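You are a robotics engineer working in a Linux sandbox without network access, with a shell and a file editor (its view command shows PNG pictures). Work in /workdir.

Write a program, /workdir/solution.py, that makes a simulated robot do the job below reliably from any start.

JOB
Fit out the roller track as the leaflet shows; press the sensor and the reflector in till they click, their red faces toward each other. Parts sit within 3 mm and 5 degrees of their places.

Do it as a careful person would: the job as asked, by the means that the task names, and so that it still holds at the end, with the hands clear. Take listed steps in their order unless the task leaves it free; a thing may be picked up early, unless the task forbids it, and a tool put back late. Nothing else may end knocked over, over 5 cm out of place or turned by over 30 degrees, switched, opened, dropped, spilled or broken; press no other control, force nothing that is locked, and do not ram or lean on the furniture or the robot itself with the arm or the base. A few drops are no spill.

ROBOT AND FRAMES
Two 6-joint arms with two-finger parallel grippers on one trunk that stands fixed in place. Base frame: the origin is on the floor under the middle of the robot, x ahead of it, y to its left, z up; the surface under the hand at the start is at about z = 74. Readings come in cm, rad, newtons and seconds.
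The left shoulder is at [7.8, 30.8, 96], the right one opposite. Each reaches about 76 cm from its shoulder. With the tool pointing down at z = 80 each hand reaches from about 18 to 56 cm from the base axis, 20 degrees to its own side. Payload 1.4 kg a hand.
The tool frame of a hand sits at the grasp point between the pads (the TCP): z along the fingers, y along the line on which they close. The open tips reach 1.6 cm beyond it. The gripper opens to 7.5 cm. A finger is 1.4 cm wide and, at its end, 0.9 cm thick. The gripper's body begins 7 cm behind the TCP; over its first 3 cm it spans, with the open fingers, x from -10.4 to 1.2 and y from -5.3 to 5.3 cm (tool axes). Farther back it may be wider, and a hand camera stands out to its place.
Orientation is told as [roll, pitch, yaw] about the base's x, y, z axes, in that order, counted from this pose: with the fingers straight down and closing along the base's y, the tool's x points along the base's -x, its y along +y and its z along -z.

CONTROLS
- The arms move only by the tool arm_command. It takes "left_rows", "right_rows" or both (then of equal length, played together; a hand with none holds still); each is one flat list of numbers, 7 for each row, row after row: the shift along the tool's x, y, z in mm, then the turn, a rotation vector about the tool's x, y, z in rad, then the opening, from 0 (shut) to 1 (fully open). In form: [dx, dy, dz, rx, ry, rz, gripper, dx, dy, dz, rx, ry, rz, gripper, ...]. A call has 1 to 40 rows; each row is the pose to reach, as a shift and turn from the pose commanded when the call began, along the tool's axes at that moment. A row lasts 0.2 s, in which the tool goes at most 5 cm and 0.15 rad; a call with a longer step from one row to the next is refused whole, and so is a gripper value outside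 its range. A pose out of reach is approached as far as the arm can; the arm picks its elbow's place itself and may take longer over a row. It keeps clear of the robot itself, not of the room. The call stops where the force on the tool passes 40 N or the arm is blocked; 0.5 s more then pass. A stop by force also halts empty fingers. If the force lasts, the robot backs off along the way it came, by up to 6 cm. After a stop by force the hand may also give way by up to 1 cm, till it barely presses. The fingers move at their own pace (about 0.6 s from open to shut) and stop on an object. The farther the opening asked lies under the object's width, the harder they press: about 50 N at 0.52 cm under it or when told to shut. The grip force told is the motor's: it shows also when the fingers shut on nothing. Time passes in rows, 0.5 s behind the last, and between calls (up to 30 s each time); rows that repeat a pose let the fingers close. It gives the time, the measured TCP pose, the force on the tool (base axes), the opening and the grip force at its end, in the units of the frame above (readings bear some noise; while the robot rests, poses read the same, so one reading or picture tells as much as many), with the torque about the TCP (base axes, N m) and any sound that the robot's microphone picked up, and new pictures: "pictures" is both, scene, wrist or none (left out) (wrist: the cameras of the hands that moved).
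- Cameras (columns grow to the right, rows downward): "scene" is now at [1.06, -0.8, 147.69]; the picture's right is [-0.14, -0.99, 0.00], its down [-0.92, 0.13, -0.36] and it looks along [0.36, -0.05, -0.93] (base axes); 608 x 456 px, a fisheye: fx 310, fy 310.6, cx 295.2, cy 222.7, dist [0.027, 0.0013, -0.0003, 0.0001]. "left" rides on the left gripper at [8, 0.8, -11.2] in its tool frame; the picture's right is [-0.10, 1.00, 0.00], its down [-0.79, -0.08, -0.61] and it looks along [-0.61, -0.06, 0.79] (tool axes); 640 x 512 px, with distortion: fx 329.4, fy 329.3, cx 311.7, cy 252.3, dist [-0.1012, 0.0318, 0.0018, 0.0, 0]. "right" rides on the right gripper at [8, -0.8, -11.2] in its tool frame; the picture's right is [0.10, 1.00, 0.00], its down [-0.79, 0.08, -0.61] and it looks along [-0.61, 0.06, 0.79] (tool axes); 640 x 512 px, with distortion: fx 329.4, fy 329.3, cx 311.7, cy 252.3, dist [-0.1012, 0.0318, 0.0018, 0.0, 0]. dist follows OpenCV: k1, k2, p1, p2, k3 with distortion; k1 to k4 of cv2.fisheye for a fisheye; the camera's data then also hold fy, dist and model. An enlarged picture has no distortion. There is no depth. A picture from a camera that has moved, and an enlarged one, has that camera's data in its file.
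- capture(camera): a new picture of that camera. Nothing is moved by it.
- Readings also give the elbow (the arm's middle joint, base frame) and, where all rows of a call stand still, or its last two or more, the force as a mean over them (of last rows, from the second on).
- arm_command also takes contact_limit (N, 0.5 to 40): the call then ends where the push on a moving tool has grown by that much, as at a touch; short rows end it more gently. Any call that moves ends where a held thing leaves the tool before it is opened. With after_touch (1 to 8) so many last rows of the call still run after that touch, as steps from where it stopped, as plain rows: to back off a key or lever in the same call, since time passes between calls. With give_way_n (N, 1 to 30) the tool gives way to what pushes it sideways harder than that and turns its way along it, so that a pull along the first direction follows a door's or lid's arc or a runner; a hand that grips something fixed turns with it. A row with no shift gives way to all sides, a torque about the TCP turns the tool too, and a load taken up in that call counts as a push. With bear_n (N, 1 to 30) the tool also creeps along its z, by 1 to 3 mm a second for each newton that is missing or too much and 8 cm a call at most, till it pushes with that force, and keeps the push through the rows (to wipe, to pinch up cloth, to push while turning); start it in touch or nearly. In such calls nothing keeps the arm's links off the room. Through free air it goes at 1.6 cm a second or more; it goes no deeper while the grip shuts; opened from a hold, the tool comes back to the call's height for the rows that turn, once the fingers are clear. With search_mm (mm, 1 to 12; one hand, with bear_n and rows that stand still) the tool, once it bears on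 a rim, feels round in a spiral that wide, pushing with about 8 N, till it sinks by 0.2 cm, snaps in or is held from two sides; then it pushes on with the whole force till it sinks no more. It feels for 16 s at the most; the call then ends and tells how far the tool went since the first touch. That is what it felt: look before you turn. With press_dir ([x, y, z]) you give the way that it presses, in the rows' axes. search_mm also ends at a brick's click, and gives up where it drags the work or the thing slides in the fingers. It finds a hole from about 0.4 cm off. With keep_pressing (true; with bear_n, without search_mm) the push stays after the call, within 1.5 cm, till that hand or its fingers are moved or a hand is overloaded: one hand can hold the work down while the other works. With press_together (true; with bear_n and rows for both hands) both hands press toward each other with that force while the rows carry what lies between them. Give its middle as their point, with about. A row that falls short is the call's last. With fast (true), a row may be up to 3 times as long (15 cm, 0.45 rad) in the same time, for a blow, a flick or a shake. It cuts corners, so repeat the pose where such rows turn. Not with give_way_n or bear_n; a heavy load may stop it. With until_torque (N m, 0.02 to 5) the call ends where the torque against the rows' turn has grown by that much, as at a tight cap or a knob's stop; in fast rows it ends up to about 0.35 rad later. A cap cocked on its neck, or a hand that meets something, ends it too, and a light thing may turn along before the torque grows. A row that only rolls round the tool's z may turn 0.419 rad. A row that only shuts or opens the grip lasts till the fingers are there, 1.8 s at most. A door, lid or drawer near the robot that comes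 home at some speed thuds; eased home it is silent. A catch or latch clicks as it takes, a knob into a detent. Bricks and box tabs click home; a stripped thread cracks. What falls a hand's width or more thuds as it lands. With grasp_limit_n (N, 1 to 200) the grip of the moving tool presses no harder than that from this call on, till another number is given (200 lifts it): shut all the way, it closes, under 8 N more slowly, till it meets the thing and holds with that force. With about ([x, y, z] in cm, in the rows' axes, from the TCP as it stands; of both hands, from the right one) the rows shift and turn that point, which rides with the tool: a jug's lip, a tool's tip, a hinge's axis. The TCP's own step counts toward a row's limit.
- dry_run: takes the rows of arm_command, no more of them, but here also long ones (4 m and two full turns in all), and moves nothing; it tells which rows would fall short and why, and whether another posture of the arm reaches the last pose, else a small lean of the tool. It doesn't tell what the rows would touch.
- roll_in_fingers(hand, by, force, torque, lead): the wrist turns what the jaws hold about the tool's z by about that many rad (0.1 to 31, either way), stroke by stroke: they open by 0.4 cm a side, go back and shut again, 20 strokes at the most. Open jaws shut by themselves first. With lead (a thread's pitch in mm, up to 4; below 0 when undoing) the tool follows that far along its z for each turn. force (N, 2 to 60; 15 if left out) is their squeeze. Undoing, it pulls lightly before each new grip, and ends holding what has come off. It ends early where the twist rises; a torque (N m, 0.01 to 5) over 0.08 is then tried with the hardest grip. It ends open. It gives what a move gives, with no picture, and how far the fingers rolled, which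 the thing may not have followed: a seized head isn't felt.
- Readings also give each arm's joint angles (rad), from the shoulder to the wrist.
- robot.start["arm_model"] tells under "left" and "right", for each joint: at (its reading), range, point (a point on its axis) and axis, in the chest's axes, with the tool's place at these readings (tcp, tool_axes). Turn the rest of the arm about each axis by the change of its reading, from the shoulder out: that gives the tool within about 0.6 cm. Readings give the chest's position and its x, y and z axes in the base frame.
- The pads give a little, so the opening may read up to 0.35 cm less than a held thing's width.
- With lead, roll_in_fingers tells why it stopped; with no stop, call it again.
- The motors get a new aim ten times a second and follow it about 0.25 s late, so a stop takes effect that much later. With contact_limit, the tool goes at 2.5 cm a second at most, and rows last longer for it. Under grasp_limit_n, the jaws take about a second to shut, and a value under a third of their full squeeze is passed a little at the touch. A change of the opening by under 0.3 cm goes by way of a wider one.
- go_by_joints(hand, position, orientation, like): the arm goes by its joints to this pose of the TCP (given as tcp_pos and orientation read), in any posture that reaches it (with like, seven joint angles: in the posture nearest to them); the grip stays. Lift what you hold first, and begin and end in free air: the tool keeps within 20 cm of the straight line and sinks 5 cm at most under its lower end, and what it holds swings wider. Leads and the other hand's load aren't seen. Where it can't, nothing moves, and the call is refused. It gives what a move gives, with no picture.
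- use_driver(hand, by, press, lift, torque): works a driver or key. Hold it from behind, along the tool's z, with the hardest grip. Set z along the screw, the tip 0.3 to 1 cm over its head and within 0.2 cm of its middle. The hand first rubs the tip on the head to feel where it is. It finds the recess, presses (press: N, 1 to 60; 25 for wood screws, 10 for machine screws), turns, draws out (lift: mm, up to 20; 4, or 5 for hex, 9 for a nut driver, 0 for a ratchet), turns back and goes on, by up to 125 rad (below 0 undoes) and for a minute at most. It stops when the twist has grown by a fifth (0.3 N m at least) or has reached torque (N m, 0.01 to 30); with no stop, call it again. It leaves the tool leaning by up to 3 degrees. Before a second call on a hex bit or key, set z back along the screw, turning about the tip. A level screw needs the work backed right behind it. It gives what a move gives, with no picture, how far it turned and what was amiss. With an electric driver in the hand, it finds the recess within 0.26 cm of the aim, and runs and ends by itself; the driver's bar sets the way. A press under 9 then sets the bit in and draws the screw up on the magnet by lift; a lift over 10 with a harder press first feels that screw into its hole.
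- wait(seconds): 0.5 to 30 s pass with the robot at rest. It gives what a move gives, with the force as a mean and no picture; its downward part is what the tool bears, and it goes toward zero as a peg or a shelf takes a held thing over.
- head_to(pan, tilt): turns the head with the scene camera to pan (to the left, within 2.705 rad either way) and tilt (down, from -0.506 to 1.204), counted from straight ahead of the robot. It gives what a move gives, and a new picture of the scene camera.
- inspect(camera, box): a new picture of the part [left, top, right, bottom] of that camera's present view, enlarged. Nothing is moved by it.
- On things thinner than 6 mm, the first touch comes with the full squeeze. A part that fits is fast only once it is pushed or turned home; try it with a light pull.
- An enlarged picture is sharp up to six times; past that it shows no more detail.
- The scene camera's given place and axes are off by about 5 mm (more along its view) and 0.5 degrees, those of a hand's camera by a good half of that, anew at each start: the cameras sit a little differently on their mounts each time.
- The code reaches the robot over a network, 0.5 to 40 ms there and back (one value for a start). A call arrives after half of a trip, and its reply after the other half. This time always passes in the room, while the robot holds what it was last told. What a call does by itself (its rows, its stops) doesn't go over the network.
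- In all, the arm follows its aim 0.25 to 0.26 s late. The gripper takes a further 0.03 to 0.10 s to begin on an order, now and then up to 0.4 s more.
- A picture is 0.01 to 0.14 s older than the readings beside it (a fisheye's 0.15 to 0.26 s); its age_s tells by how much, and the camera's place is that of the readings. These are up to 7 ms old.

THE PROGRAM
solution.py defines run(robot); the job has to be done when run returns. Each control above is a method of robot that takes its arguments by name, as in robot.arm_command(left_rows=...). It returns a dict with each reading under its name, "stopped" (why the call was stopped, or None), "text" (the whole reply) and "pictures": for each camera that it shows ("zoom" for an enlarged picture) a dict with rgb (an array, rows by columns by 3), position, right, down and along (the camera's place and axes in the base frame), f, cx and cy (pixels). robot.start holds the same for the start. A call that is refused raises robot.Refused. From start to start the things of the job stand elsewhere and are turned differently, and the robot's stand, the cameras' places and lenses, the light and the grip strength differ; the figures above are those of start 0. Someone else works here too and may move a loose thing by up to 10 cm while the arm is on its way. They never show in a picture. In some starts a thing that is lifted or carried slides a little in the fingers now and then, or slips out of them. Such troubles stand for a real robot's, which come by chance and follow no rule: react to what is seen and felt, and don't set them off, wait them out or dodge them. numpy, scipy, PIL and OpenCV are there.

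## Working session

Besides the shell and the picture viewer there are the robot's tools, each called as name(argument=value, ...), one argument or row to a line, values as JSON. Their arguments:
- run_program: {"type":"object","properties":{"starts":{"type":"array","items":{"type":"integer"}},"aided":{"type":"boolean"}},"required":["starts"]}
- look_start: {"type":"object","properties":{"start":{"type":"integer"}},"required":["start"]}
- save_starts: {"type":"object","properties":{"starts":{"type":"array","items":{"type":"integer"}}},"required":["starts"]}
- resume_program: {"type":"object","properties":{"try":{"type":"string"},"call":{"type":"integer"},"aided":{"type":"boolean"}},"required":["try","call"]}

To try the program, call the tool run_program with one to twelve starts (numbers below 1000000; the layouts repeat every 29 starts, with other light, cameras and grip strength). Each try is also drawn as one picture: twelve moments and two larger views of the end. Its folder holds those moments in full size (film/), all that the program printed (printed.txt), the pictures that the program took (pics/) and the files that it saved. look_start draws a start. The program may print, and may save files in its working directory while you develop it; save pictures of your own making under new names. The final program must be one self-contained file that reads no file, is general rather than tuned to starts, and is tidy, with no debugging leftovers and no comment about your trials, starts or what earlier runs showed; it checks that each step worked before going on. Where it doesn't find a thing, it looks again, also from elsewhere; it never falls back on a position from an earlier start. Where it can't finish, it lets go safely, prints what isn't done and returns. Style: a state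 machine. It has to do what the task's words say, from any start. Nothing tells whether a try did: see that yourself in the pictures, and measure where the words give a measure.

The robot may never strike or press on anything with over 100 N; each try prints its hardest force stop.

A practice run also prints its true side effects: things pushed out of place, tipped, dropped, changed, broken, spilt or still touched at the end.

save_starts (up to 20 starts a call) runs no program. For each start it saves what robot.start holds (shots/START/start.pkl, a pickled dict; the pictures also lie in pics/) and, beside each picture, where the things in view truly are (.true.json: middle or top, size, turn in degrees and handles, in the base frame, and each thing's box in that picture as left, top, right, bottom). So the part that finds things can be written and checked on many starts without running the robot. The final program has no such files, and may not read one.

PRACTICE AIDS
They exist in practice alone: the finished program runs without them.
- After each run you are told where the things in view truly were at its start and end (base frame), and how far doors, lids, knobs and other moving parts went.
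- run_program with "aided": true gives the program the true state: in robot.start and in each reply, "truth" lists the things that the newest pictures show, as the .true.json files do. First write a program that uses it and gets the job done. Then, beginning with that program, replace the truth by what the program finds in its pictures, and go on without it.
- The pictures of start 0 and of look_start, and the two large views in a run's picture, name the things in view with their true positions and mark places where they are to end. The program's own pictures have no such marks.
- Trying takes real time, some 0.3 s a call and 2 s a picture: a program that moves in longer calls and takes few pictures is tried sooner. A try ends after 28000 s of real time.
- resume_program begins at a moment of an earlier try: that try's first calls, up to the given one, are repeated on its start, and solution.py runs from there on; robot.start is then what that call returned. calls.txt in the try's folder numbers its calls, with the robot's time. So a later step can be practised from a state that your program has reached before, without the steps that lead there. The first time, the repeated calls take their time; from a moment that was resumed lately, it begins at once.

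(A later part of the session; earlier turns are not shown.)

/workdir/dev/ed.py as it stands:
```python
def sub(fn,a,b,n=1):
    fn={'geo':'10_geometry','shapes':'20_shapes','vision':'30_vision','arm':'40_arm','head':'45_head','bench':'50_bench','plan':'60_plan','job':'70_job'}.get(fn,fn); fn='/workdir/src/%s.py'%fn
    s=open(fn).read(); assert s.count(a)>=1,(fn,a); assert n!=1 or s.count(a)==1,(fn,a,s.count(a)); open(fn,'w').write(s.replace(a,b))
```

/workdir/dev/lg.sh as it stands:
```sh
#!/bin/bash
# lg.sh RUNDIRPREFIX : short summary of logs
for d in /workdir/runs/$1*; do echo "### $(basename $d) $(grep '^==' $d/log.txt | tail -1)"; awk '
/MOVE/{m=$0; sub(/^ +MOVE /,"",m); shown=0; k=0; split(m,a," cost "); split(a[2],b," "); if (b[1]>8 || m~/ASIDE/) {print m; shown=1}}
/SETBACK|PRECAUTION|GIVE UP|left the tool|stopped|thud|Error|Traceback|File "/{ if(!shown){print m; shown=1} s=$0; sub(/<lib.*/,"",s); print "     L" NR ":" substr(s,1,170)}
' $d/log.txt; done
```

run_program(
  starts=[1,5,8,10],
)

```text
start 1: the program ran to its end; ended at 1926 s after 938 calls; force stops 0; side effects: none; picture: runs/021_start1/film.png
truly, at the start (base frame, cm): steel roller middle [45.3, 7.3, 75.9], turned -160.0 degrees; steel roller middle [60.6, 34.5, 75.5], turned -110.0 degrees; brake roller middle [40.1, 55.9, 75.1], turned 97.0 degrees; steel roller middle [47.1, 34.2, 75.7], turned -28.0 degrees; steel roller middle [69.6, 45.1, 75.1], turned 122.0 degrees; brake roller middle [32.2, 12.3, 75.1], turned -7.0 degrees; steel roller middle [55.0, 42.1, 75.7], turned 89.0 degrees; side guide middle [45.8, -16.5, 74.9], turned 0.0 degrees; side guide middle [51.4, -21.6, 74.9], turned 0.0 degrees; end stop middle [54.7, -29.8, 77.6], turned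 -90.0 degrees; light sensor middle [50.6, -12.1, 76.1], turned -94.0 degrees; reflector middle [43.7, -6.1, 77.2], turned 30.0 degrees; blanking block middle [28.5, -55.0, 75.7], turned -90.0 degrees; solenoid valve middle [18.5, -55.0, 76.3], turned -90.0 degrees; solenoid valve middle [38.5, -59.0, 76.3], turned -90.0 degrees; solenoid valve middle [28.5, -63.0, 76.3], turned -90.0 degrees
truly, at the end (base frame, cm): steel roller middle [44.7, -2.0, 78.5], turned -90.0 degrees; steel roller middle [44.8, 22.0, 78.5], turned -90.0 degrees; brake roller middle [44.7, 2.0, 78.5], turned 90.0 degrees; steel roller middle [44.7, 6.0, 78.5], turned -90.0 degrees; steel roller middle [44.8, 18.0, 78.5], turned 90.0 degrees; brake roller middle [44.6, 14.1, 78.5], turned 90.0 degrees; steel roller middle [44.8, 10.0, 78.5], turned 90.0 degrees; side guide middle [49.9, 10.0, 80.4], turned -90.0 degrees; side guide middle [39.5, 10.1, 80.4], turned 90.0 degrees; end stop middle [44.8, -5.5, 79.8], turned -90.0 degrees; light sensor middle [37.0, -2.0, 81.5], turned -90.0 degrees; reflector middle [42.7, -14.0, 74.6], turned -179.0 degrees; solenoid valve middle [18.5, -55.0, 76.3], turned -90.0 degrees; solenoid valve middle [18.5, -63.0, 76.3], turned -90.0 degrees; blanking block middle [28.5, -55.0, 75.7], turned -90.0 degrees; solenoid valve middle [28.5, -63.0, 76.3], turned -90.0 degrees
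Setback: the reflector is not where it was put.
Setback: the grip on the steel roller missed.
Setback: the steel roller did not go in.
Setback: the sensor did not go in.
Setback: the reflector did not go in.
Setback: the reflector did not go in.
Setback: the reflector did not go in.
Setback: the reflector did not go in.
Setback: the reflector did not go in.
Setback: the reflector did not go in.
Setback: the reflector did not go in.
Setback: the reflector did not go in.
Setback: the reflector is hard to see in the hand.
Setback: the reflector did not go in.
Setback: the reflector did not go in.
Setback: the reflector did not go in.
Setback: the reflector did not go in.
Giving up: the reflector did not go in.
Not fitted: 1 x reflector.

start 5: the program ran to its end; ended at 1262 s after 617 calls; force stops 0; side effects: none; picture: runs/021_start5/film.png
truly, at the start (base frame, cm): steel roller middle [36.2, 17.7, 75.8], turned 151.0 degrees; steel roller middle [26.4, 45.0, 75.1], turned 88.0 degrees; brake roller middle [51.9, 35.2, 75.4], turned -74.0 degrees; steel roller middle [30.5, 34.4, 75.7], turned -90.0 degrees; steel roller middle [48.3, 22.5, 75.7], turned 110.0 degrees; brake roller middle [35.9, 43.1, 75.6], turned 172.0 degrees; steel roller middle [33.6, 4.9, 75.9], turned 154.0 degrees; side guide middle [41.7, -27.4, 74.9], turned -4.0 degrees; side guide middle [50.5, -33.8, 74.9], turned -6.0 degrees; end stop middle [44.7, -39.8, 77.6], turned -90.0 degrees; light sensor middle [36.4, -10.7, 76.9], turned -79.0 degrees; reflector middle [34.3, -46.6, 76.4], turned -143.0 degrees; blanking block middle [18.5, -65.0, 75.7], turned -90.0 degrees; solenoid valve middle [28.5, -69.0, 76.3], turned -90.0 degrees; solenoid valve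 middle [8.5, -65.0, 76.3], turned -90.0 degrees; leaflet middle [56.4, -2.6, 87.3], turned -90.0 degrees
truly, at the end (base frame, cm): steel roller middle [34.7, -12.1, 78.5], turned 90.0 degrees; steel roller middle [34.7, 12.0, 78.5], turned 90.0 degrees; brake roller middle [34.7, -8.0, 78.5], turned -90.0 degrees; steel roller middle [34.6, -4.0, 78.5], turned -90.0 degrees; steel roller middle [34.8, 7.9, 78.5], turned 90.0 degrees; brake roller middle [34.8, 3.9, 78.5], turned 90.0 degrees; steel roller middle [34.7, 0.0, 78.5], turned -90.0 degrees; side guide middle [29.5, 0.0, 80.4], turned 90.0 degrees; side guide middle [39.9, 0.0, 80.4], turned 90.0 degrees; end stop middle [34.6, -15.6, 79.8], turned -90.0 degrees; light sensor middle [27.0, -12.0, 81.5], turned -91.0 degrees; reflector middle [42.0, -12.0, 81.8], turned -90.0 degrees; solenoid valve middle [8.5, -65.0, 76.3], turned -90.0 degrees; blanking block middle [18.5, -65.0, 75.7], turned -90.0 degrees; solenoid valve middle [8.5, -73.0, 76.3], turned -90.0 degrees; solenoid valve middle [18.5, -73.0, 76.3], turned -90.0 degrees
The roller track is fitted out.

start 8: the program ran to its end; ended at 1039 s after 513 calls; force stops 0; side effects: none; picture: runs/021_start8/film.png
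truly, at the start (base frame, cm): steel roller middle [34.1, 11.3, 75.1], turned 2.0 degrees; steel roller middle [37.1, 41.4, 75.1], turned 88.0 degrees; brake roller middle [63.5, 22.1, 75.1], turned -134.0 degrees; steel roller middle [47.7, 37.8, 75.6], turned 9.0 degrees; steel roller middle [53.4, 25.5, 75.7], turned -17.0 degrees; brake roller middle [43.1, -6.9, 75.9], turned 171.0 degrees; steel roller middle [47.3, 14.2, 75.1], turned 107.0 degrees; side guide middle [47.0, -31.4, 74.9], turned 0.0 degrees; side guide middle [58.5, -38.8, 74.9], turned -8.0 degrees; end stop middle [54.7, -44.8, 77.6], turned -90.0 degrees; light sensor middle [38.5, -36.4, 76.1], turned -170.0 degrees; reflector middle [55.8, -16.1, 76.4], turned 101.0 degrees; blanking block middle [28.5, -70.0, 75.7], turned -90.0 degrees; solenoid valve middle [18.5, -70.0, 76.3], turned -90.0 degrees; solenoid valve middle [38.5, -74.0, 76.3], turned -90.0 degrees; solenoid valve middle [28.5, -78.0, 76.3], turned -90.0 degrees
truly, at the end (base frame, cm): steel roller middle [44.7, -17.0, 78.5], turned -90.0 degrees; steel roller middle [44.7, 7.0, 78.5], turned 90.0 degrees; brake roller middle [44.6, -13.1, 78.5], turned -90.0 degrees; steel roller middle [44.8, -9.0, 78.5], turned -90.0 degrees; steel roller middle [44.8, -5.1, 78.5], turned 90.0 degrees; brake roller middle [44.7, -1.0, 78.5], turned -90.0 degrees; steel roller middle [44.8, 3.0, 78.5], turned 90.0 degrees; side guide middle [49.9, -5.0, 80.4], turned 90.0 degrees; side guide middle [39.5, -5.0, 80.4], turned 90.0 degrees; end stop middle [44.6, -20.6, 79.8], turned -90.0 degrees; light sensor middle [37.0, -17.0, 81.5], turned -90.0 degrees; reflector middle [55.8, -16.1, 76.4], turned 101.0 degrees; solenoid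 valve middle [18.5, -70.0, 76.3], turned -90.0 degrees; solenoid valve middle [18.5, -78.0, 76.3], turned -90.0 degrees; blanking block middle [28.5, -70.0, 75.7], turned -90.0 degrees; solenoid valve middle [28.5, -78.0, 76.3], turned -90.0 degrees
Setback: the end stop did not go in.
Setback: the sensor did not go in.
Giving up: the reflector's red face does not show.
Not fitted: 1 x reflector.

start 10: the program ran to its end; ended at 1163 s after 596 calls; force stops 0; side effects: none; picture: runs/021_start10/film.png
truly, at the start (base frame, cm): steel roller middle [48.9, 24.7, 75.7], turned -80.0 degrees; steel roller middle [45.9, 19.8, 75.1], turned -106.0 degrees; brake roller middle [55.2, 3.0, 75.1], turned -6.0 degrees; steel roller middle [67.1, 30.2, 75.1], turned -174.0 degrees; steel roller middle [63.1, 42.9, 75.1], turned 25.0 degrees; brake roller middle [31.9, 35.7, 75.1], turned -7.0 degrees; steel roller middle [49.5, 44.4, 75.1], turned 102.0 degrees; side guide middle [47.4, -25.6, 74.9], turned -1.0 degrees; side guide middle [56.3, -32.5, 74.9], turned -2.0 degrees; end stop middle [54.7, -39.8, 77.6], turned -90.0 degrees; light sensor middle [32.8, -34.2, 76.1], turned 85.0 degrees; reflector middle [47.4, -21.9, 76.4], turned -162.0 degrees; pallet box middle [40.5, 55.6, 75.8], turned -90.0 degrees; pallet box middle [40.5, 60.8, 75.8], turned -90.0 degrees; pallet box middle [40.5, 66.0, 75.8], turned -90.0 degrees; pallet box middle [40.5, 71.2, 75.8], turned -90.0 degrees
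truly, at the end (base frame, cm): steel roller middle [44.8, -12.0, 78.5], turned -90.0 degrees; steel roller middle [44.8, 0.0, 78.5], turned -90.0 degrees; brake roller middle [44.6, -8.0, 78.5], turned 90.0 degrees; steel roller middle [44.8, 8.0, 78.5], turned -90.0 degrees; steel roller middle [44.8, 12.0, 78.5], turned -90.0 degrees; brake roller middle [44.6, 4.0, 78.5], turned -90.0 degrees; steel roller middle [44.7, -4.0, 78.5], turned 90.0 degrees; side guide middle [39.5, 0.1, 80.4], turned 90.0 degrees; side guide middle [49.9, 0.1, 80.4], turned 90.0 degrees; end stop middle [44.8, -15.6, 79.8], turned -90.0 degrees; light sensor middle [37.0, -12.0, 81.5], turned -89.0 degrees; reflector middle [52.0, -12.0, 81.8], turned -90.0 degrees; solenoid valve middle [18.5, -65.0, 76.3], turned -90.0 degrees; solenoid valve middle [18.5, -73.0, 76.3], turned -90.0 degrees; blanking block middle [28.5, -65.0, 75.7], turned -90.0 degrees; solenoid valve middle [28.5, -73.0, 76.3], turned -90.0 degrees
Setback: the grip on the steel roller missed.
Setback: the steel roller did not go in.
Setback: the grip on the sensor missed.
Setback: the reflector did not go in.
The roller track is fitted out.
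```

```bash
cd /workdir; head -1 runs/021_start1/log.txt; dev/lg.sh 021
```

```text
env {'OPENBLAS_NUM_THREADS': '1', 'OMP_NUM_THREADS': '1'}
### 021_start1 == finish call 936 t 1920 real 2696
steel roller left from [0.6 -1.5 1.9] to [-4.2 29.1 1.7] ASIDE cost 13.8 tilt 22/22 spin 0 pad [-1.6 0.0] depth 1.55 gap 0.80/1.30
     L87:  # PRECAUTION look at the reflector
reflector right from [-1.0 -14.8 3.7] to [-2.3 -20.6 1.0] ASIDE cost 5.9 tilt 7/7 spin 0 pad [0.0 -0.1] depth 0.89 gap 1.30/1.30
     L152:  # SETBACK the reflector is not where it was put
steel roller left from [10.3 33.4 1.7] to [0.0 -10.7 4.5] cost 2.3 tilt 14/15 spin 0 pad [0.0 0.0] depth 1.10 gap 1.30/0.50
     L309:  # SETBACK the grip on the steel roller missed
steel roller left from [25.1 36.4 1.1] to [0.0 9.3 4.5] cost 8.6 tilt 45/45 spin 0 pad [0.0 0.0] depth 1.40 gap 1.30/0.50
     L629:  # SETBACK the steel roller did not go in
side guide left from [1.1 -25.2 0.9] to [5.2 1.3 6.4] cost 4.1 tilt 37/37 spin 0 pad [0.0 -5.4] depth 1.60 gap 1.30/1.30
     L748:  # PRECAUTION ('new grip', 
sensor right from [6.2 -20.8 2.6] to [-7.4 -10.7 6.2] cost 0.7 tilt 7/7 spin 0 pad [0.1 0.0] depth 1.36 gap 1.30/1.30
     L937:  # SETBACK the sensor did not go in
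reflector right from [-2.5 -21.8 0.6] to [-2.3 -22.6 1.0] ASIDE cost 15.3 tilt 44/45 spin 0 pad [-1.3 0.0] depth 3.62 gap 1.30/1.30
     L985:  # PRECAUTION ('new grip', 
reflector right from [-2.3 -21.7 0.7] to [-2.3 -22.7 0.6] ASIDE cost 25.2 tilt 40/37 spin 0 pad [-0.8 0.0] depth 2.76 gap 1.30/1.30
reflector right from [-2.2 -24.6 0.6] to [-2.3 -24.6 1.0] ASIDE cost 14.3 tilt 44/45 spin 0 pad [-1.3 0.0] depth 3.62 gap 1.30/1.30
reflector right from [-2.1 -24.4 2.2] to [7.4 -10.7 6.2] cost 1.9 tilt 28/29 spin -2 pad [0.0 0.3] depth 1.38 gap 1.30/1.30
     L1144:  # SETBACK the reflector did not go in
     L1176:  # SETBACK the reflector did not go in
     L1207:  # SETBACK the reflector did not go in
     L1239:  # SETBACK the reflector did not go in
     L1271:  # SETBACK the reflector did not go in
     L1303:  # SETBACK the reflector did not go in
     L1335:  # SETBACK the reflector did not go in
     L1367:  # SETBACK the reflector did not go in
     L1377:  # SETBACK the reflector is hard to see in the hand
     L1399:  # SETBACK the reflector did not go in
     L1430:  # SETBACK the reflector did not go in
     L1462:  # SETBACK the reflector did not go in
     L1494:  # SETBACK the reflector did not go in
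     L1527:  # GIVE UP the reflector did not go in
### 021_start10 == finish call 596 t 1163 real 1595
brake roller left from [10.5 4.3 1.1] to [0.0 -6.7 4.5] cost 16.6 tilt 30/29 spin 0 pad [0.0 0.0] depth 1.75 gap 0.12/1.30
steel roller left from [4.3 26.0 1.7] to [0.0 -2.7 4.5] cost 3.9 tilt 14/15 spin 0 pad [-0.0 0.0] depth 1.25 gap 1.30/0.50
     L189:  # SETBACK the grip on the steel roller missed
steel roller left from [1.2 21.1 1.1] to [0.0 1.3 4.5] cost 5.4 tilt 16/15 spin 6 pad [-0.8 0.0] depth 1.40 gap 0.80/0.50
     L381:  # SETBACK the steel roller did not go in
steel roller left from [18.5 44.2 1.1] to [0.0 13.3 4.5] cost 8.1 tilt 14/0 spin -13 pad [-0.8 0.0] depth 1.40 gap 0.80/1.30
steel roller left from [22.5 31.5 1.1] to [0.0 9.3 4.5] cost 16.4 tilt 24/15 spin 19 pad [-0.8 0.0] depth 1.75 gap 0.50/0.50
sensor right from [-12.3 -32.9 2.6] to [-7.4 -10.7 6.2] cost 1.2 tilt 0/0 spin 0 pad [0.0 0.0] depth 1.65 gap 1.30/1.30
     L772:  # SETBACK the grip on the sensor missed
reflector right from [2.7 -20.7 2.9] to [7.4 -10.7 6.2] cost 0.7 tilt 15/15 spin 0 pad [0.2 0.0] depth 0.91 gap 1.30/1.30
     L889:  # SETBACK the reflector did not go in
### 021_start5 == finish call 617 t 1262 real 1747
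steel roller left from [1.6 19.0 1.7] to [23.1 30.1 1.1] ASIDE cost 7.3 tilt 8/15 spin -6 pad [0.0 0.0] depth 0.95 gap 0.80/1.30
steel roller left from [-1.1 6.2 1.9] to [20.2 47.0 1.1] ASIDE cost 13.5 tilt 30/29 spin 0 pad [-0.8 0.0] depth 1.40 gap 0.50/1.30
sensor left from [2.0 -9.3 3.5] to [8.5 28.1 1.6] ASIDE cost 8.4 tilt 30/29 spin 0 pad [0.4 0.0] depth 2.07 gap 1.30/1.30
### 021_start8 == finish call 512 t 1032 real 1472
brake roller left from [-1.6 -0.6 1.9] to [0.0 5.3 4.5] cost 10.8 tilt 30/29 spin -6 pad [-1.6 0.0] depth 1.55 gap 0.50/1.30
steel roller left from [2.7 20.5 1.1] to [0.0 9.3 4.5] cost 7.6 tilt 22/22 spin 0 pad [0.8 0.0] depth 1.25 gap 0.25/0.50
     L424:  # PRECAUTION ('new grip', 
end stop right from [10.1 -38.6 4.9] to [0.0 -14.3 5.8] cost 0.5 tilt 15/15 spin 0 pad [0.1 0.0] depth 0.21 gap 1.30/1.30
     L673:  # SETBACK the end stop did not go in
sensor right from [-6.0 -30.6 2.3] to [-7.4 -10.7 6.2] cost 0.1 tilt 0/0 spin 0 pad [0.0 0.0] depth 0.96 gap 1.30/0.80
     L773:  # SETBACK the sensor did not go in
     L811:  # PRECAUTION look at the reflector
     L817:  # PRECAUTION look at the reflector
     L823:  # PRECAUTION look at the reflector
     L829:  # PRECAUTION look at the reflector
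     L835:  # PRECAUTION look at the reflector
     L836:  # GIVE UP the reflector's red face does not show
```

```bash
cd /workdir; ls; wc -l src/*; ls runs | tail -20
```

```text
build.py
dev
pics
runs
shots
solution.py
src
start0
tools
   100 src/10_geometry.py
   211 src/20_shapes.py
   348 src/30_vision.py
   246 src/40_arm.py
    56 src/45_head.py
   302 src/50_bench.py
   243 src/60_plan.py
   450 src/70_job.py
    66 src/devlog.py
  2022 total
012_start7
013_start10
013_start11
013_start12
013_start13
013_start14
013_start8
013_start9
014_start1
015_start1
016_start1
017_start4
018_start4
019_start4
020_start4
020_start6
021_start1
021_start10
021_start5
021_start8
```

```bash
cd /workdir; cat src/70_job.py
```

```text
# ----------------------------------------------------------------------------------- the job

HEAD_POSES = [(0.0, 1.0), (0.15, 0.9), (-0.15, 1.1)]
LOOKOUTS = [(8.5, 9), (8.5, -8), (10, -43), (-2.5, 8), (-2.5, -8), (-7, -28), (18, -28), (-7, 30), (18, 32), (5, 46), (-11, 0)]
SURE = 0.29
ALONG_PADS = np.array([1, 0, 1, 0, 1, 0])


class GiveUp(Exception):
    """The job cannot be finished."""


class Job:
    """The state machine. Every state is a method that returns the next state."""

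    def __init__(self, robot):
        self.robot, self.head = robot, Head(robot)
        self.arms = [Arm(robot, side) for side in ("left", "right")]
        self.bench = self.planner = self.move = None
        self.hints, self.ghosts, self.fallen = [], [], set()
        self.setbacks = collections.Counter()

    def setback(self, what, most):
        """Count a thing that went wrong, and give up if it keeps happening."""
        self.setbacks[what] += 1
        if self.setbacks[what] > most:
            raise GiveUp(what)
        print(f"Setback: {what}.")
        LOG.text("SETBACK", what)  # DEV

    def allow(self, what, most):
        """Tells whether a precaution may be taken once more."""
        self.setbacks[what] += 1
        LOG.text("PRECAUTION", what)  # DEV
        return self.setbacks[what] <= most

    # ---- moving

    def carried(self, arm):
        return [] if arm.held is None else [self.move.part]

    def route(self, arm, joints):
        """Move an arm through free air to a posture. Tells whether it got there."""
        carried = self.carried(arm)
        load = place(arm.held, carried[0].kind.cloud[::3]) if carried else np.zeros((0, 3))
        legs = plan_route(arm, joints, self.bench.relief(*carried), load)
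        return legs is not None and all(arm.play(arm.path(leg, 0.7 if carried else 1.0)) for leg in legs)

    def park(self, arm):
        """Fold an arm away. Tells whether it is out of the way."""
        return np.abs(arm.joints - arm.PARKED).max() < 0.2 or self.route(arm, arm.PARKED) or self.route(arm, arm.PARKED)

    def travel(self, arm, tool):
        """Bring a hand to a pose, with the other arm out of the way. Tells whether it got there."""
        if not all(self.park(other) for other in self.arms if other is not arm):
            raise GiveUp("an arm cannot get out of the other's way")
        arm.trim = np.eye(4)
        joints, room = arm.solve(tool)
        return room > 0 and self.route(arm, joints)

    def tool_for(self, frame):
        """The tool's pose that brings the held part to a pose. A roller need not be spun for it."""
        arm = self.move.arm
        if self.move.part.kind.rolls:
            here = arm.tool @ arm.held
            frame = pose(frame[:3, 3], Rotation.align_vectors([frame[:3, 0]], [here[:3, 0]])[0].as_matrix() @ here[:3, :3])
        return frame @ inverse(arm.held)

    # ---- seeing

    def look(self, arm, touching=False):
        """A view from the hand. The arm finds its own place from the fixtures that show in it."""
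        view, carried = arm.look(), self.carried(arm)
        if not arm.sightings:
            arm.find_mount(view)
        view.block([arm.hand()] + [(arm.tool @ arm.held, part.kind.shape.solids) for part in carried] + self.bench.things(*carried))
        doubt = levered(1.5 * arm.doubt(), -arm.tool[:3, 3])
        found = fit_widely(view, FIXTURES, np.eye(4), doubt, *((4000, 5) if len(arm.sightings) < 4 else (600, 2)))
        LOG.fit("locate", view, FIXTURES, found)  # DEV
        view.anchored = found.edges > 0.42 and found.share > 0.04
        if view.anchored:
            tool = inverse(found.pose) @ arm.tool
            if not touching:
                arm.learn(tool, levered(found.covariance, tool[:3, 3]))
            arm.anchor(tool)
            view.camera = arm.tool @ arm.mount
        return view

    def look_at(self, point, *facing):
        """The arm that has gone to look at a point and its view, or twice None."""
        arm, tool = self.planner.viewpoint(point, *facing)
        if arm:
            arm.opening = FULL_OPENING
        return (arm, self.look(arm)) if arm and self.travel(arm, tool) else (None, None)

    def measure(self, arm, view, part, seat=None, tries=2400):
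        """Fit a part where it is believed to lie, or in a seat."""
        view.block([arm.hand()] + self.bench.blockers(part))
        beliefs = [(seat, spread(0.08, 0.5))] if seat is not None else []
        beliefs += self.bench.beliefs(part, view.eye)
        extra = 0 if view.anchored else levered(arm.doubt(), part.pose[:3, 3] - arm.tool[:3, 3])
        found = fit_part(view, part.kind, [(frame, doubt + extra) for frame, doubt in beliefs], tries)
        LOG.fit("part " + part.kind.name, view, part.kind.shape, found)  # DEV
        return found

    def measure_held(self, touching=False):
        """See how the part sits in the hand, and the hand over the track. Tells whether both showed."""
        arm, kind = self.move.arm, self.move.part.kind
        view = self.look(arm, touching).block([arm.hand()] + self.bench.blockers(self.move.part))
        expected = arm.tool @ arm.held
        doubts = [spread([0.25, 0.06, 0.2], [1, 2.5, 1], arm.tool[:3, :3]), spread([0.7, 0.1, 0.5], [2, 11, 2], arm.tool[:3, :3])]
        found = fit_part(view, kind, [(expected, levered(doubt, expected[:3, 3] - arm.tool[:3, 3])) for doubt in doubts], 3600)
        LOG.fit("held " + kind.name, view, kind.shape, found)  # DEV
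        if found.merit > SURE:
            arm.held = inverse(arm.tool) @ found.pose
        return found.merit > SURE and (view.anchored or self.move.seat is None)

    def take_in(self, view):
        """Add the missing parts that a view shows. What only may be one is noted for a closer look."""
        for thorough in (False, True):
            self.bench.explain(view)
            kinds = [kind for kind in KINDS if self.bench.missing(kind) and not (thorough and kind in self.fallen)]
            found = [part for kind in kinds for part in self.bench.find(view, kind, thorough or kind in self.fallen)]
            for part in found:
                part.merit *= 0.7 ** sum(ghost.kind is part.kind and part.kind.offset(part.pose, ghost.pose) < 0.8 for ghost in self.ghosts)
            for part in distinct(found, 0.16):
                if self.bench.missing(part.kind) and not any(part.overlaps(other) for other in self.bench.parts):
                    if part.merit > SURE * (1.25 if thorough else 1):
                        self.bench.parts.append(part)
                    else:
                        self.hints.append(part.middle)
        LOG.parts("survey", view, self.bench.parts)  # DEV

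    def lose(self, part, what, most):
        """Forget a part that is not where it should be, and go to find it."""
        self.bench.parts.remove(part)
        self.hints = [part.middle]
        self.fallen.add(part.kind)
        self.setback(f"the {part.kind.name} {what}", most)
        return self.survey

    # ---- states: getting to know the bench

    def find_track(self):
        for arm in self.arms:
            arm.play(arm.path([arm.aim, arm.PARKED]))
        for pan, tilt in HEAD_POSES:
            self.head.base = np.eye(4)
            track = self.head.find_track(self.head.point(pan, tilt))
            leaflet = None if track is None else self.head.find_leaflet()
            if leaflet is not None:
                self.bench = Bench(leaflet)
                self.planner = Planner(self.bench, self.arms)
                for arm in self.arms:
                    arm.base = inverse(track)
                return self.survey
        raise GiveUp("the track and its leaflet were not found")

    def survey(self):
        """Find the loose parts with the head's camera."""
        for arm in self.arms:
            self.park(arm)
        self.hints += [part.middle for part in self.bench.loose()]
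        self.bench.parts[:] = [part for part in self.bench.parts if part.seat is not None]
        self.head.point(*HEAD_POSES[0])
        self.take_in(self.head.overview(self.bench.things()).block(self.bench.blockers()))
        return self.calibrate

    def calibrate(self):
        for arm in self.arms:
            toward = np.clip(arm.shoulder[1], -20, 20) / 20
            for x, y, z, yaw, pitch in ((-2, 12, 18, 0, 8), (-1, -6, 15, 45, 20), (0, 22, 15, -50, 0), (-3, 4, 14, -70, 12), (-4, 0, 20, 0, 15)):
                if len(arm.sightings) < 4:
                    at = np.array([x, y * toward, z])
                    heading = np.arctan2(*(at - arm.shoulder)[1::-1])
                    axes = turn(Z * heading) @ turn(-Y * pitch * DEG) @ turn(Z * yaw * toward * DEG) @ TOOL_DOWN
                    if self.travel(arm, pose(at, axes)):
                        view = self.look(arm)
                        arm.tint = view.measure_tint(arm.tint) if view.anchored and not yaw else arm.tint
            if len(arm.sightings) < 2:
                raise GiveUp(f"the {arm.side} hand's camera does not find the track")
        return self.look_around

    def look_around(self):
        """Look with the hands' cameras for the parts that the head did not see."""
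        lookouts, seen = [np.array([x, y, 1.5]) for x, y in LOOKOUTS], []
        while any(map(self.bench.missing, KINDS)) and lookouts and len(seen) < 18:
            point = self.hints.pop(0) if self.hints else lookouts.pop(0)
            if not any(np.linalg.norm(point - other) < 2.5 for other in seen + [part.middle for part in self.bench.loose()]):
                seen.append(point)
                arm, view = self.look_at(point)
                if arm:
                    self.take_in(view.block([arm.hand()] + self.bench.blockers()))
        self.hints = []
        return self.choose

    def tell_face(self):
        """Find out which side of the reflector is the red one."""
        part = self.bench.loose(REFLECTOR)[0]
        if not self.allow("look at the reflector", 4):
            raise GiveUp("the reflector's red face does not show")
        arm, view = self.look_at(part.middle, part.pose[:3, 0])
        if arm:
            found = self.measure(arm, view, part)
            if found.merit < SURE / 2:
                return self.lose(part, "is not where it was seen", 4)
            part.pose = part.kind.settled(found.pose)
            part.tell_face(view)
        return self.choose

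    # ---- states: moving one part

    def choose(self):
        kind = next((kind for kind in KINDS if self.bench.open_places(kind)), None)
        kind = next((kind for kind in KINDS if self.bench.open_places(kind) and kind not in LOG.skip), None)  # DEV
        if kind is None:
            return self.verify
        if not self.bench.loose(kind):
            self.setback(f"a {kind.name} is missing", 1)
            return self.survey
        self.move = self.planner.next_move(kind)
        if self.move is None:
            self.setback(f"no {kind.name} can be gripped", 1)
            return self.survey
        if not self.move.part.face_known:
            return self.tell_face
        if not self.allow("moves", 45):
            raise GiveUp("too many moves were needed")
        LOG.move(self.move)  # DEV
        return self.approach

    def approach(self):
        """Hover over the part and see whether it and its neighbours lie as they did."""
        move, arm, part = self.move, self.move.arm, self.move.part
        arm.opening = move.width + 2 * move.gap
        if not any(self.travel(arm, move.over_source(height)) for height in (7, 5, 3.5)):
            self.planner.failed.append(move.over_source(0))
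            self.setback(f"the hand does not get to the {part.kind.name}", 5)
            return self.choose
        view = self.look(arm)
        if not self.aim_at_part(view):
            return self.lose(part, "is not where it was seen", 6)
        for other in self.bench.loose():
            if other is not part and np.linalg.norm(other.middle - part.middle) < 12 + other.kind.radius:
                found = self.measure(arm, view, other, tries=600)
                if found.merit > 1.3 * SURE and found.share > 0.7 and view.anchored:
                    other.pose = other.kind.settled(found.pose)
                elif found.merit < 0.1 and found.share > 0.8 and self.allow("survey for a neighbour", 3):
                    return self.survey
        tools = (part.pose @ move.turn @ move.grip)[None]
        cost, room = grip_costs(arm, tools, np.array([move.width]), self.bench.relief(part), 1.0)
        if (np.isinf(cost[0]) or room[0] < min(move.gap, 0.5)) and self.allow(("new grip", part), 1):
            return self.choose
        move.gap = room[0] or move.gap
        return self.grasp

    def aim_at_part(self, view):
        """Set the move's source by a view from close by. Tells whether the part is there."""
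        move, part = self.move, self.move.part
        found = self.measure(move.arm, view, part)
        if found.merit < SURE:
            self.ghosts.append(part)
            return False
        move.source = part.kind.settled(found.pose) @ move.turn
        if view.anchored:
            part.pose = part.kind.settled(found.pose)
            self.bench.rest(part, view.eye)
        return True

    def grasp(self):
        move, arm, part = self.move, self.move.arm, self.move.part
        arm.opening = move.width + 2 * move.gap
        arm.glide(move.over_source(3.0), 0.8)
        before = move.source
        if not self.aim_at_part(self.look(arm)):
            return self.lose(part, "is not where it was seen", 6)
        if part.kind.offset(move.source, part.kind.settled(before)) > 0.8 and self.allow("look again", 6):
            return self.choose
        tool = move.over_source(0)
        arm.lower(move.over_source(1.2), 0.6, move.way)
        arm.lower(tool, 0.3, move.way)
        LOG.note("at grip", gap(tool, arm.tool))  # DEV
        if gap(tool, arm.tool)[2] > -0.3:
            arm.set_opening(0)
            if abs(arm.reading("width") + 0.12 - move.width) < 0.35:
                planned = inverse(move.grip)
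                arm.held = nudged(planned, gap(inverse(arm.tool) @ move.source, planned) * ALONG_PADS)
                part.seat = None
                return self.carry
            arm.set_opening(move.width + 2 * move.gap)
        arm.shift(np.r_[4.5 * move.way, 0, 0, 0])
        self.planner.failed.append(tool)
        self.setback(f"the grip on the {part.kind.name} missed", 6)
        return self.choose

    def carry(self):
        move, arm = self.move, self.move.arm
        entry = move.part.kind.entry if move.seat is not None else 0.5
        arm.glide(raised(arm.tool, 2.5), 0.4)
        if not any(self.travel(arm, raised(move.target @ inverse(arm.held), entry + height)) for height in (2.0, 1.2, 0.5)):
            raise GiveUp(f"there is no way to carry the {move.part.kind.name}")
        return self.align

    def align(self):
        """Bring the part to just above where it goes in."""
        move, arm = self.move, self.move.arm
        entry = move.part.kind.entry if move.seat is not None else 0.0
        for height, stride in ((0.9, 0.45), (0.1, 0.2)):
            if not self.measure_held():
                self.setback(f"the {move.part.kind.name} is hard to see in the hand", 8)
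            over = self.tool_for(raised(move.target, entry + height))
            LOG.note("align", gap(over, arm.tool))  # DEV
            if gap(over, arm.tool)[2] > -2 * stride:
                arm.glide(raised(over, 2.5 * stride), 0.3)
            arm.lower(over, stride)
        LOG.note("at entry", gap(over, arm.tool))  # DEV
        return self.insert if move.seat is not None else self.set_down

    def set_down(self):
        self.move.arm.lower(raised(self.tool_for(self.move.target), -0.25), 0.2)
        return self.release

    def insert(self):
        move, arm, kind = self.move, self.move.arm, self.move.part.kind
        tool, arm.heard = self.tool_for(move.target), ""
        for radius in (0.15, 0.3, None):
            arm.lower(tool, 0.3)
            LOG.note("inserted", gap(tool, arm.tool))  # DEV
            if radius and gap(tool, arm.tool)[2] < -0.3 and "snap" not in arm.heard:
                arm.wiggle(radius, 0.2)
        if "snap" in arm.heard:
            return self.release
        arm.lower(raised(tool, -0.25), 0.3)
        seen = self.measure_held(touching=True)
        LOG.note("seen", gap(move.target, arm.tool @ arm.held))  # DEV
        if kind.offset(arm.tool @ arm.held, move.seat) < 0.6 * kind.entry or (not seen and gap(tool, arm.tool)[2] > -0.3):
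            return self.press if kind.clicks else self.release
        return self.back_out

    def press(self):
        """Push harder step by step, till the part clicks."""
        arm = self.move.arm
        for stage in range(7):
            if "snap" in arm.heard:
                return self.release
            if stage == 4:
                arm.wiggle(0.15, 0.0, turns=2)
            arm.rise(-0.6, 0.15)
        pressed = arm.tool
        arm.rise(-arm.lag()[2] + 1.4, 0.3)
        LOG.note("pulled", gap(arm.tool, pressed))  # DEV
        fast = "snap" in arm.heard or gap(arm.tool, pressed)[2] < 0.7
        return self.release if fast else self.back_out

    def back_out(self):
        move, arm = self.move, self.move.arm
        self.setback(f"the {move.part.kind.name} did not go in", 12)
        height = move.part.kind.entry + 1.8 + gap(move.target, arm.tool @ arm.held)[2]
        arm.shift(np.r_[-arm.lag()[:2] * 0.7, height - arm.lag()[2], 0, 0, 0], 0.4)
        return self.align

    def release(self):
        move, arm, part = self.move, self.move.arm, self.move.part
        arm.shift(-0.8 * arm.lag(), 0.3)
        part.pose, arm.held = part.kind.settled(move.target), None
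        arm.set_opening(move.width + 2 * move.release_gap)
        arm.glide(raised(arm.tool, 5.5), 0.45)
        return self.check

    def check(self):
        """See whether the part has stayed where it was put."""
        move, arm, part = self.move, self.move.arm, self.move.part
        view = self.look(arm)
        found = self.measure(arm, view, part, move.seat)
        if found.merit < SURE:
            arm, view = self.look_at(part.middle)
            found = self.measure(arm, view, part, move.seat) if arm else found
        fast = part.kind.clicks and move.seat is not None
        if found.merit < SURE and not fast:
            return self.lose(part, "is not where it was put", 4)
        LOG.note("placed", gap(part.pose, part.kind.settled(found.pose)))  # DEV
        if move.seat is not None and (fast or part.kind.offset(found.pose, move.seat) < 0.5):
            part.pose, part.seat = move.seat, move.seat
            return self.choose
        if view.anchored:
            part.pose = part.kind.settled(found.pose)
        if move.seat is not None:
            self.setback(f"the {part.kind.name} does not sit right", 6)
        return self.choose

    def recover(self):
        arm, part = self.move.arm, self.move.part
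        part.pose, arm.held = pose(-Z * (arm.tool[2, 3] - 3)) @ arm.tool @ arm.held, None
        return self.lose(part, "slipped out of the fingers", 4)

    # ---- states: ending

    def verify(self):
        """With the hands clear, see that everything still sits in its place."""
        for arm in self.arms:
            self.park(arm)
        self.head.point(*HEAD_POSES[0])
        overview = self.head.overview(self.bench.things())
        for part in [part for part in self.bench.parts if part.seat is not None and not part.kind.clicks]:
            found = fit(overview.block(self.bench.blockers(part)), part.kind.shape, part.pose, spread(0.15, 1.5), (4, 3, 2, 2))
            LOG.fit("verify " + part.kind.name, overview, part.kind.shape, found)  # DEV
            if found.merit < 0.2 or part.kind.offset(found.pose, part.seat) > 0.5:
                arm, view = self.look_at(part.middle)
                if arm and self.measure(arm, view, part, part.seat).merit < 0.1:
                    return self.lose(part, "has left its place", 2)
        return self.finish

    def give_up(self):
        """Put a held part back where it was taken from."""
        for arm in self.arms:
            if arm.held is not None:
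                tool, arm.trim = self.move.source @ inverse(arm.held), np.eye(4)
                if not self.travel(arm, raised(tool, 2.0)):
                    tool = raised(arm.tool, -arm.tool[2, 3])
                arm.lower(tool, 0.6)
                arm.held = None
                arm.set_opening(self.move.width + 2 * self.move.gap)
                arm.rise(5.0)
        return self.finish

    def finish(self):
        if self.bench:
            for arm in self.arms:
                self.park(arm)
        counts = [(len(self.bench.open_places(kind) if self.bench else kind.places), kind.name) for kind in KINDS]
        undone = ", ".join(f"{count} x {name}" for count, name in counts if count)
        print(f"Not fitted: {undone}." if undone else "The roller track is fitted out.")

    def work(self, state):
        while state:
            LOG.state(self, state)  # DEV
            try:
                state = state()
            except Dropped:
                self.move.arm.held, state = (None, self.finish) if state == self.give_up else (self.move.arm.held, self.recover)
            except (GiveUp, self.robot.Refused) as reason:
                print(f"Giving up: {reason}.")
                LOG.text("GIVE UP", reason)  # DEV
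                state = None if state == self.finish else self.finish if state == self.give_up else self.give_up


def run(robot):
    job = Job(robot)
    job.work(job.find_track)
```

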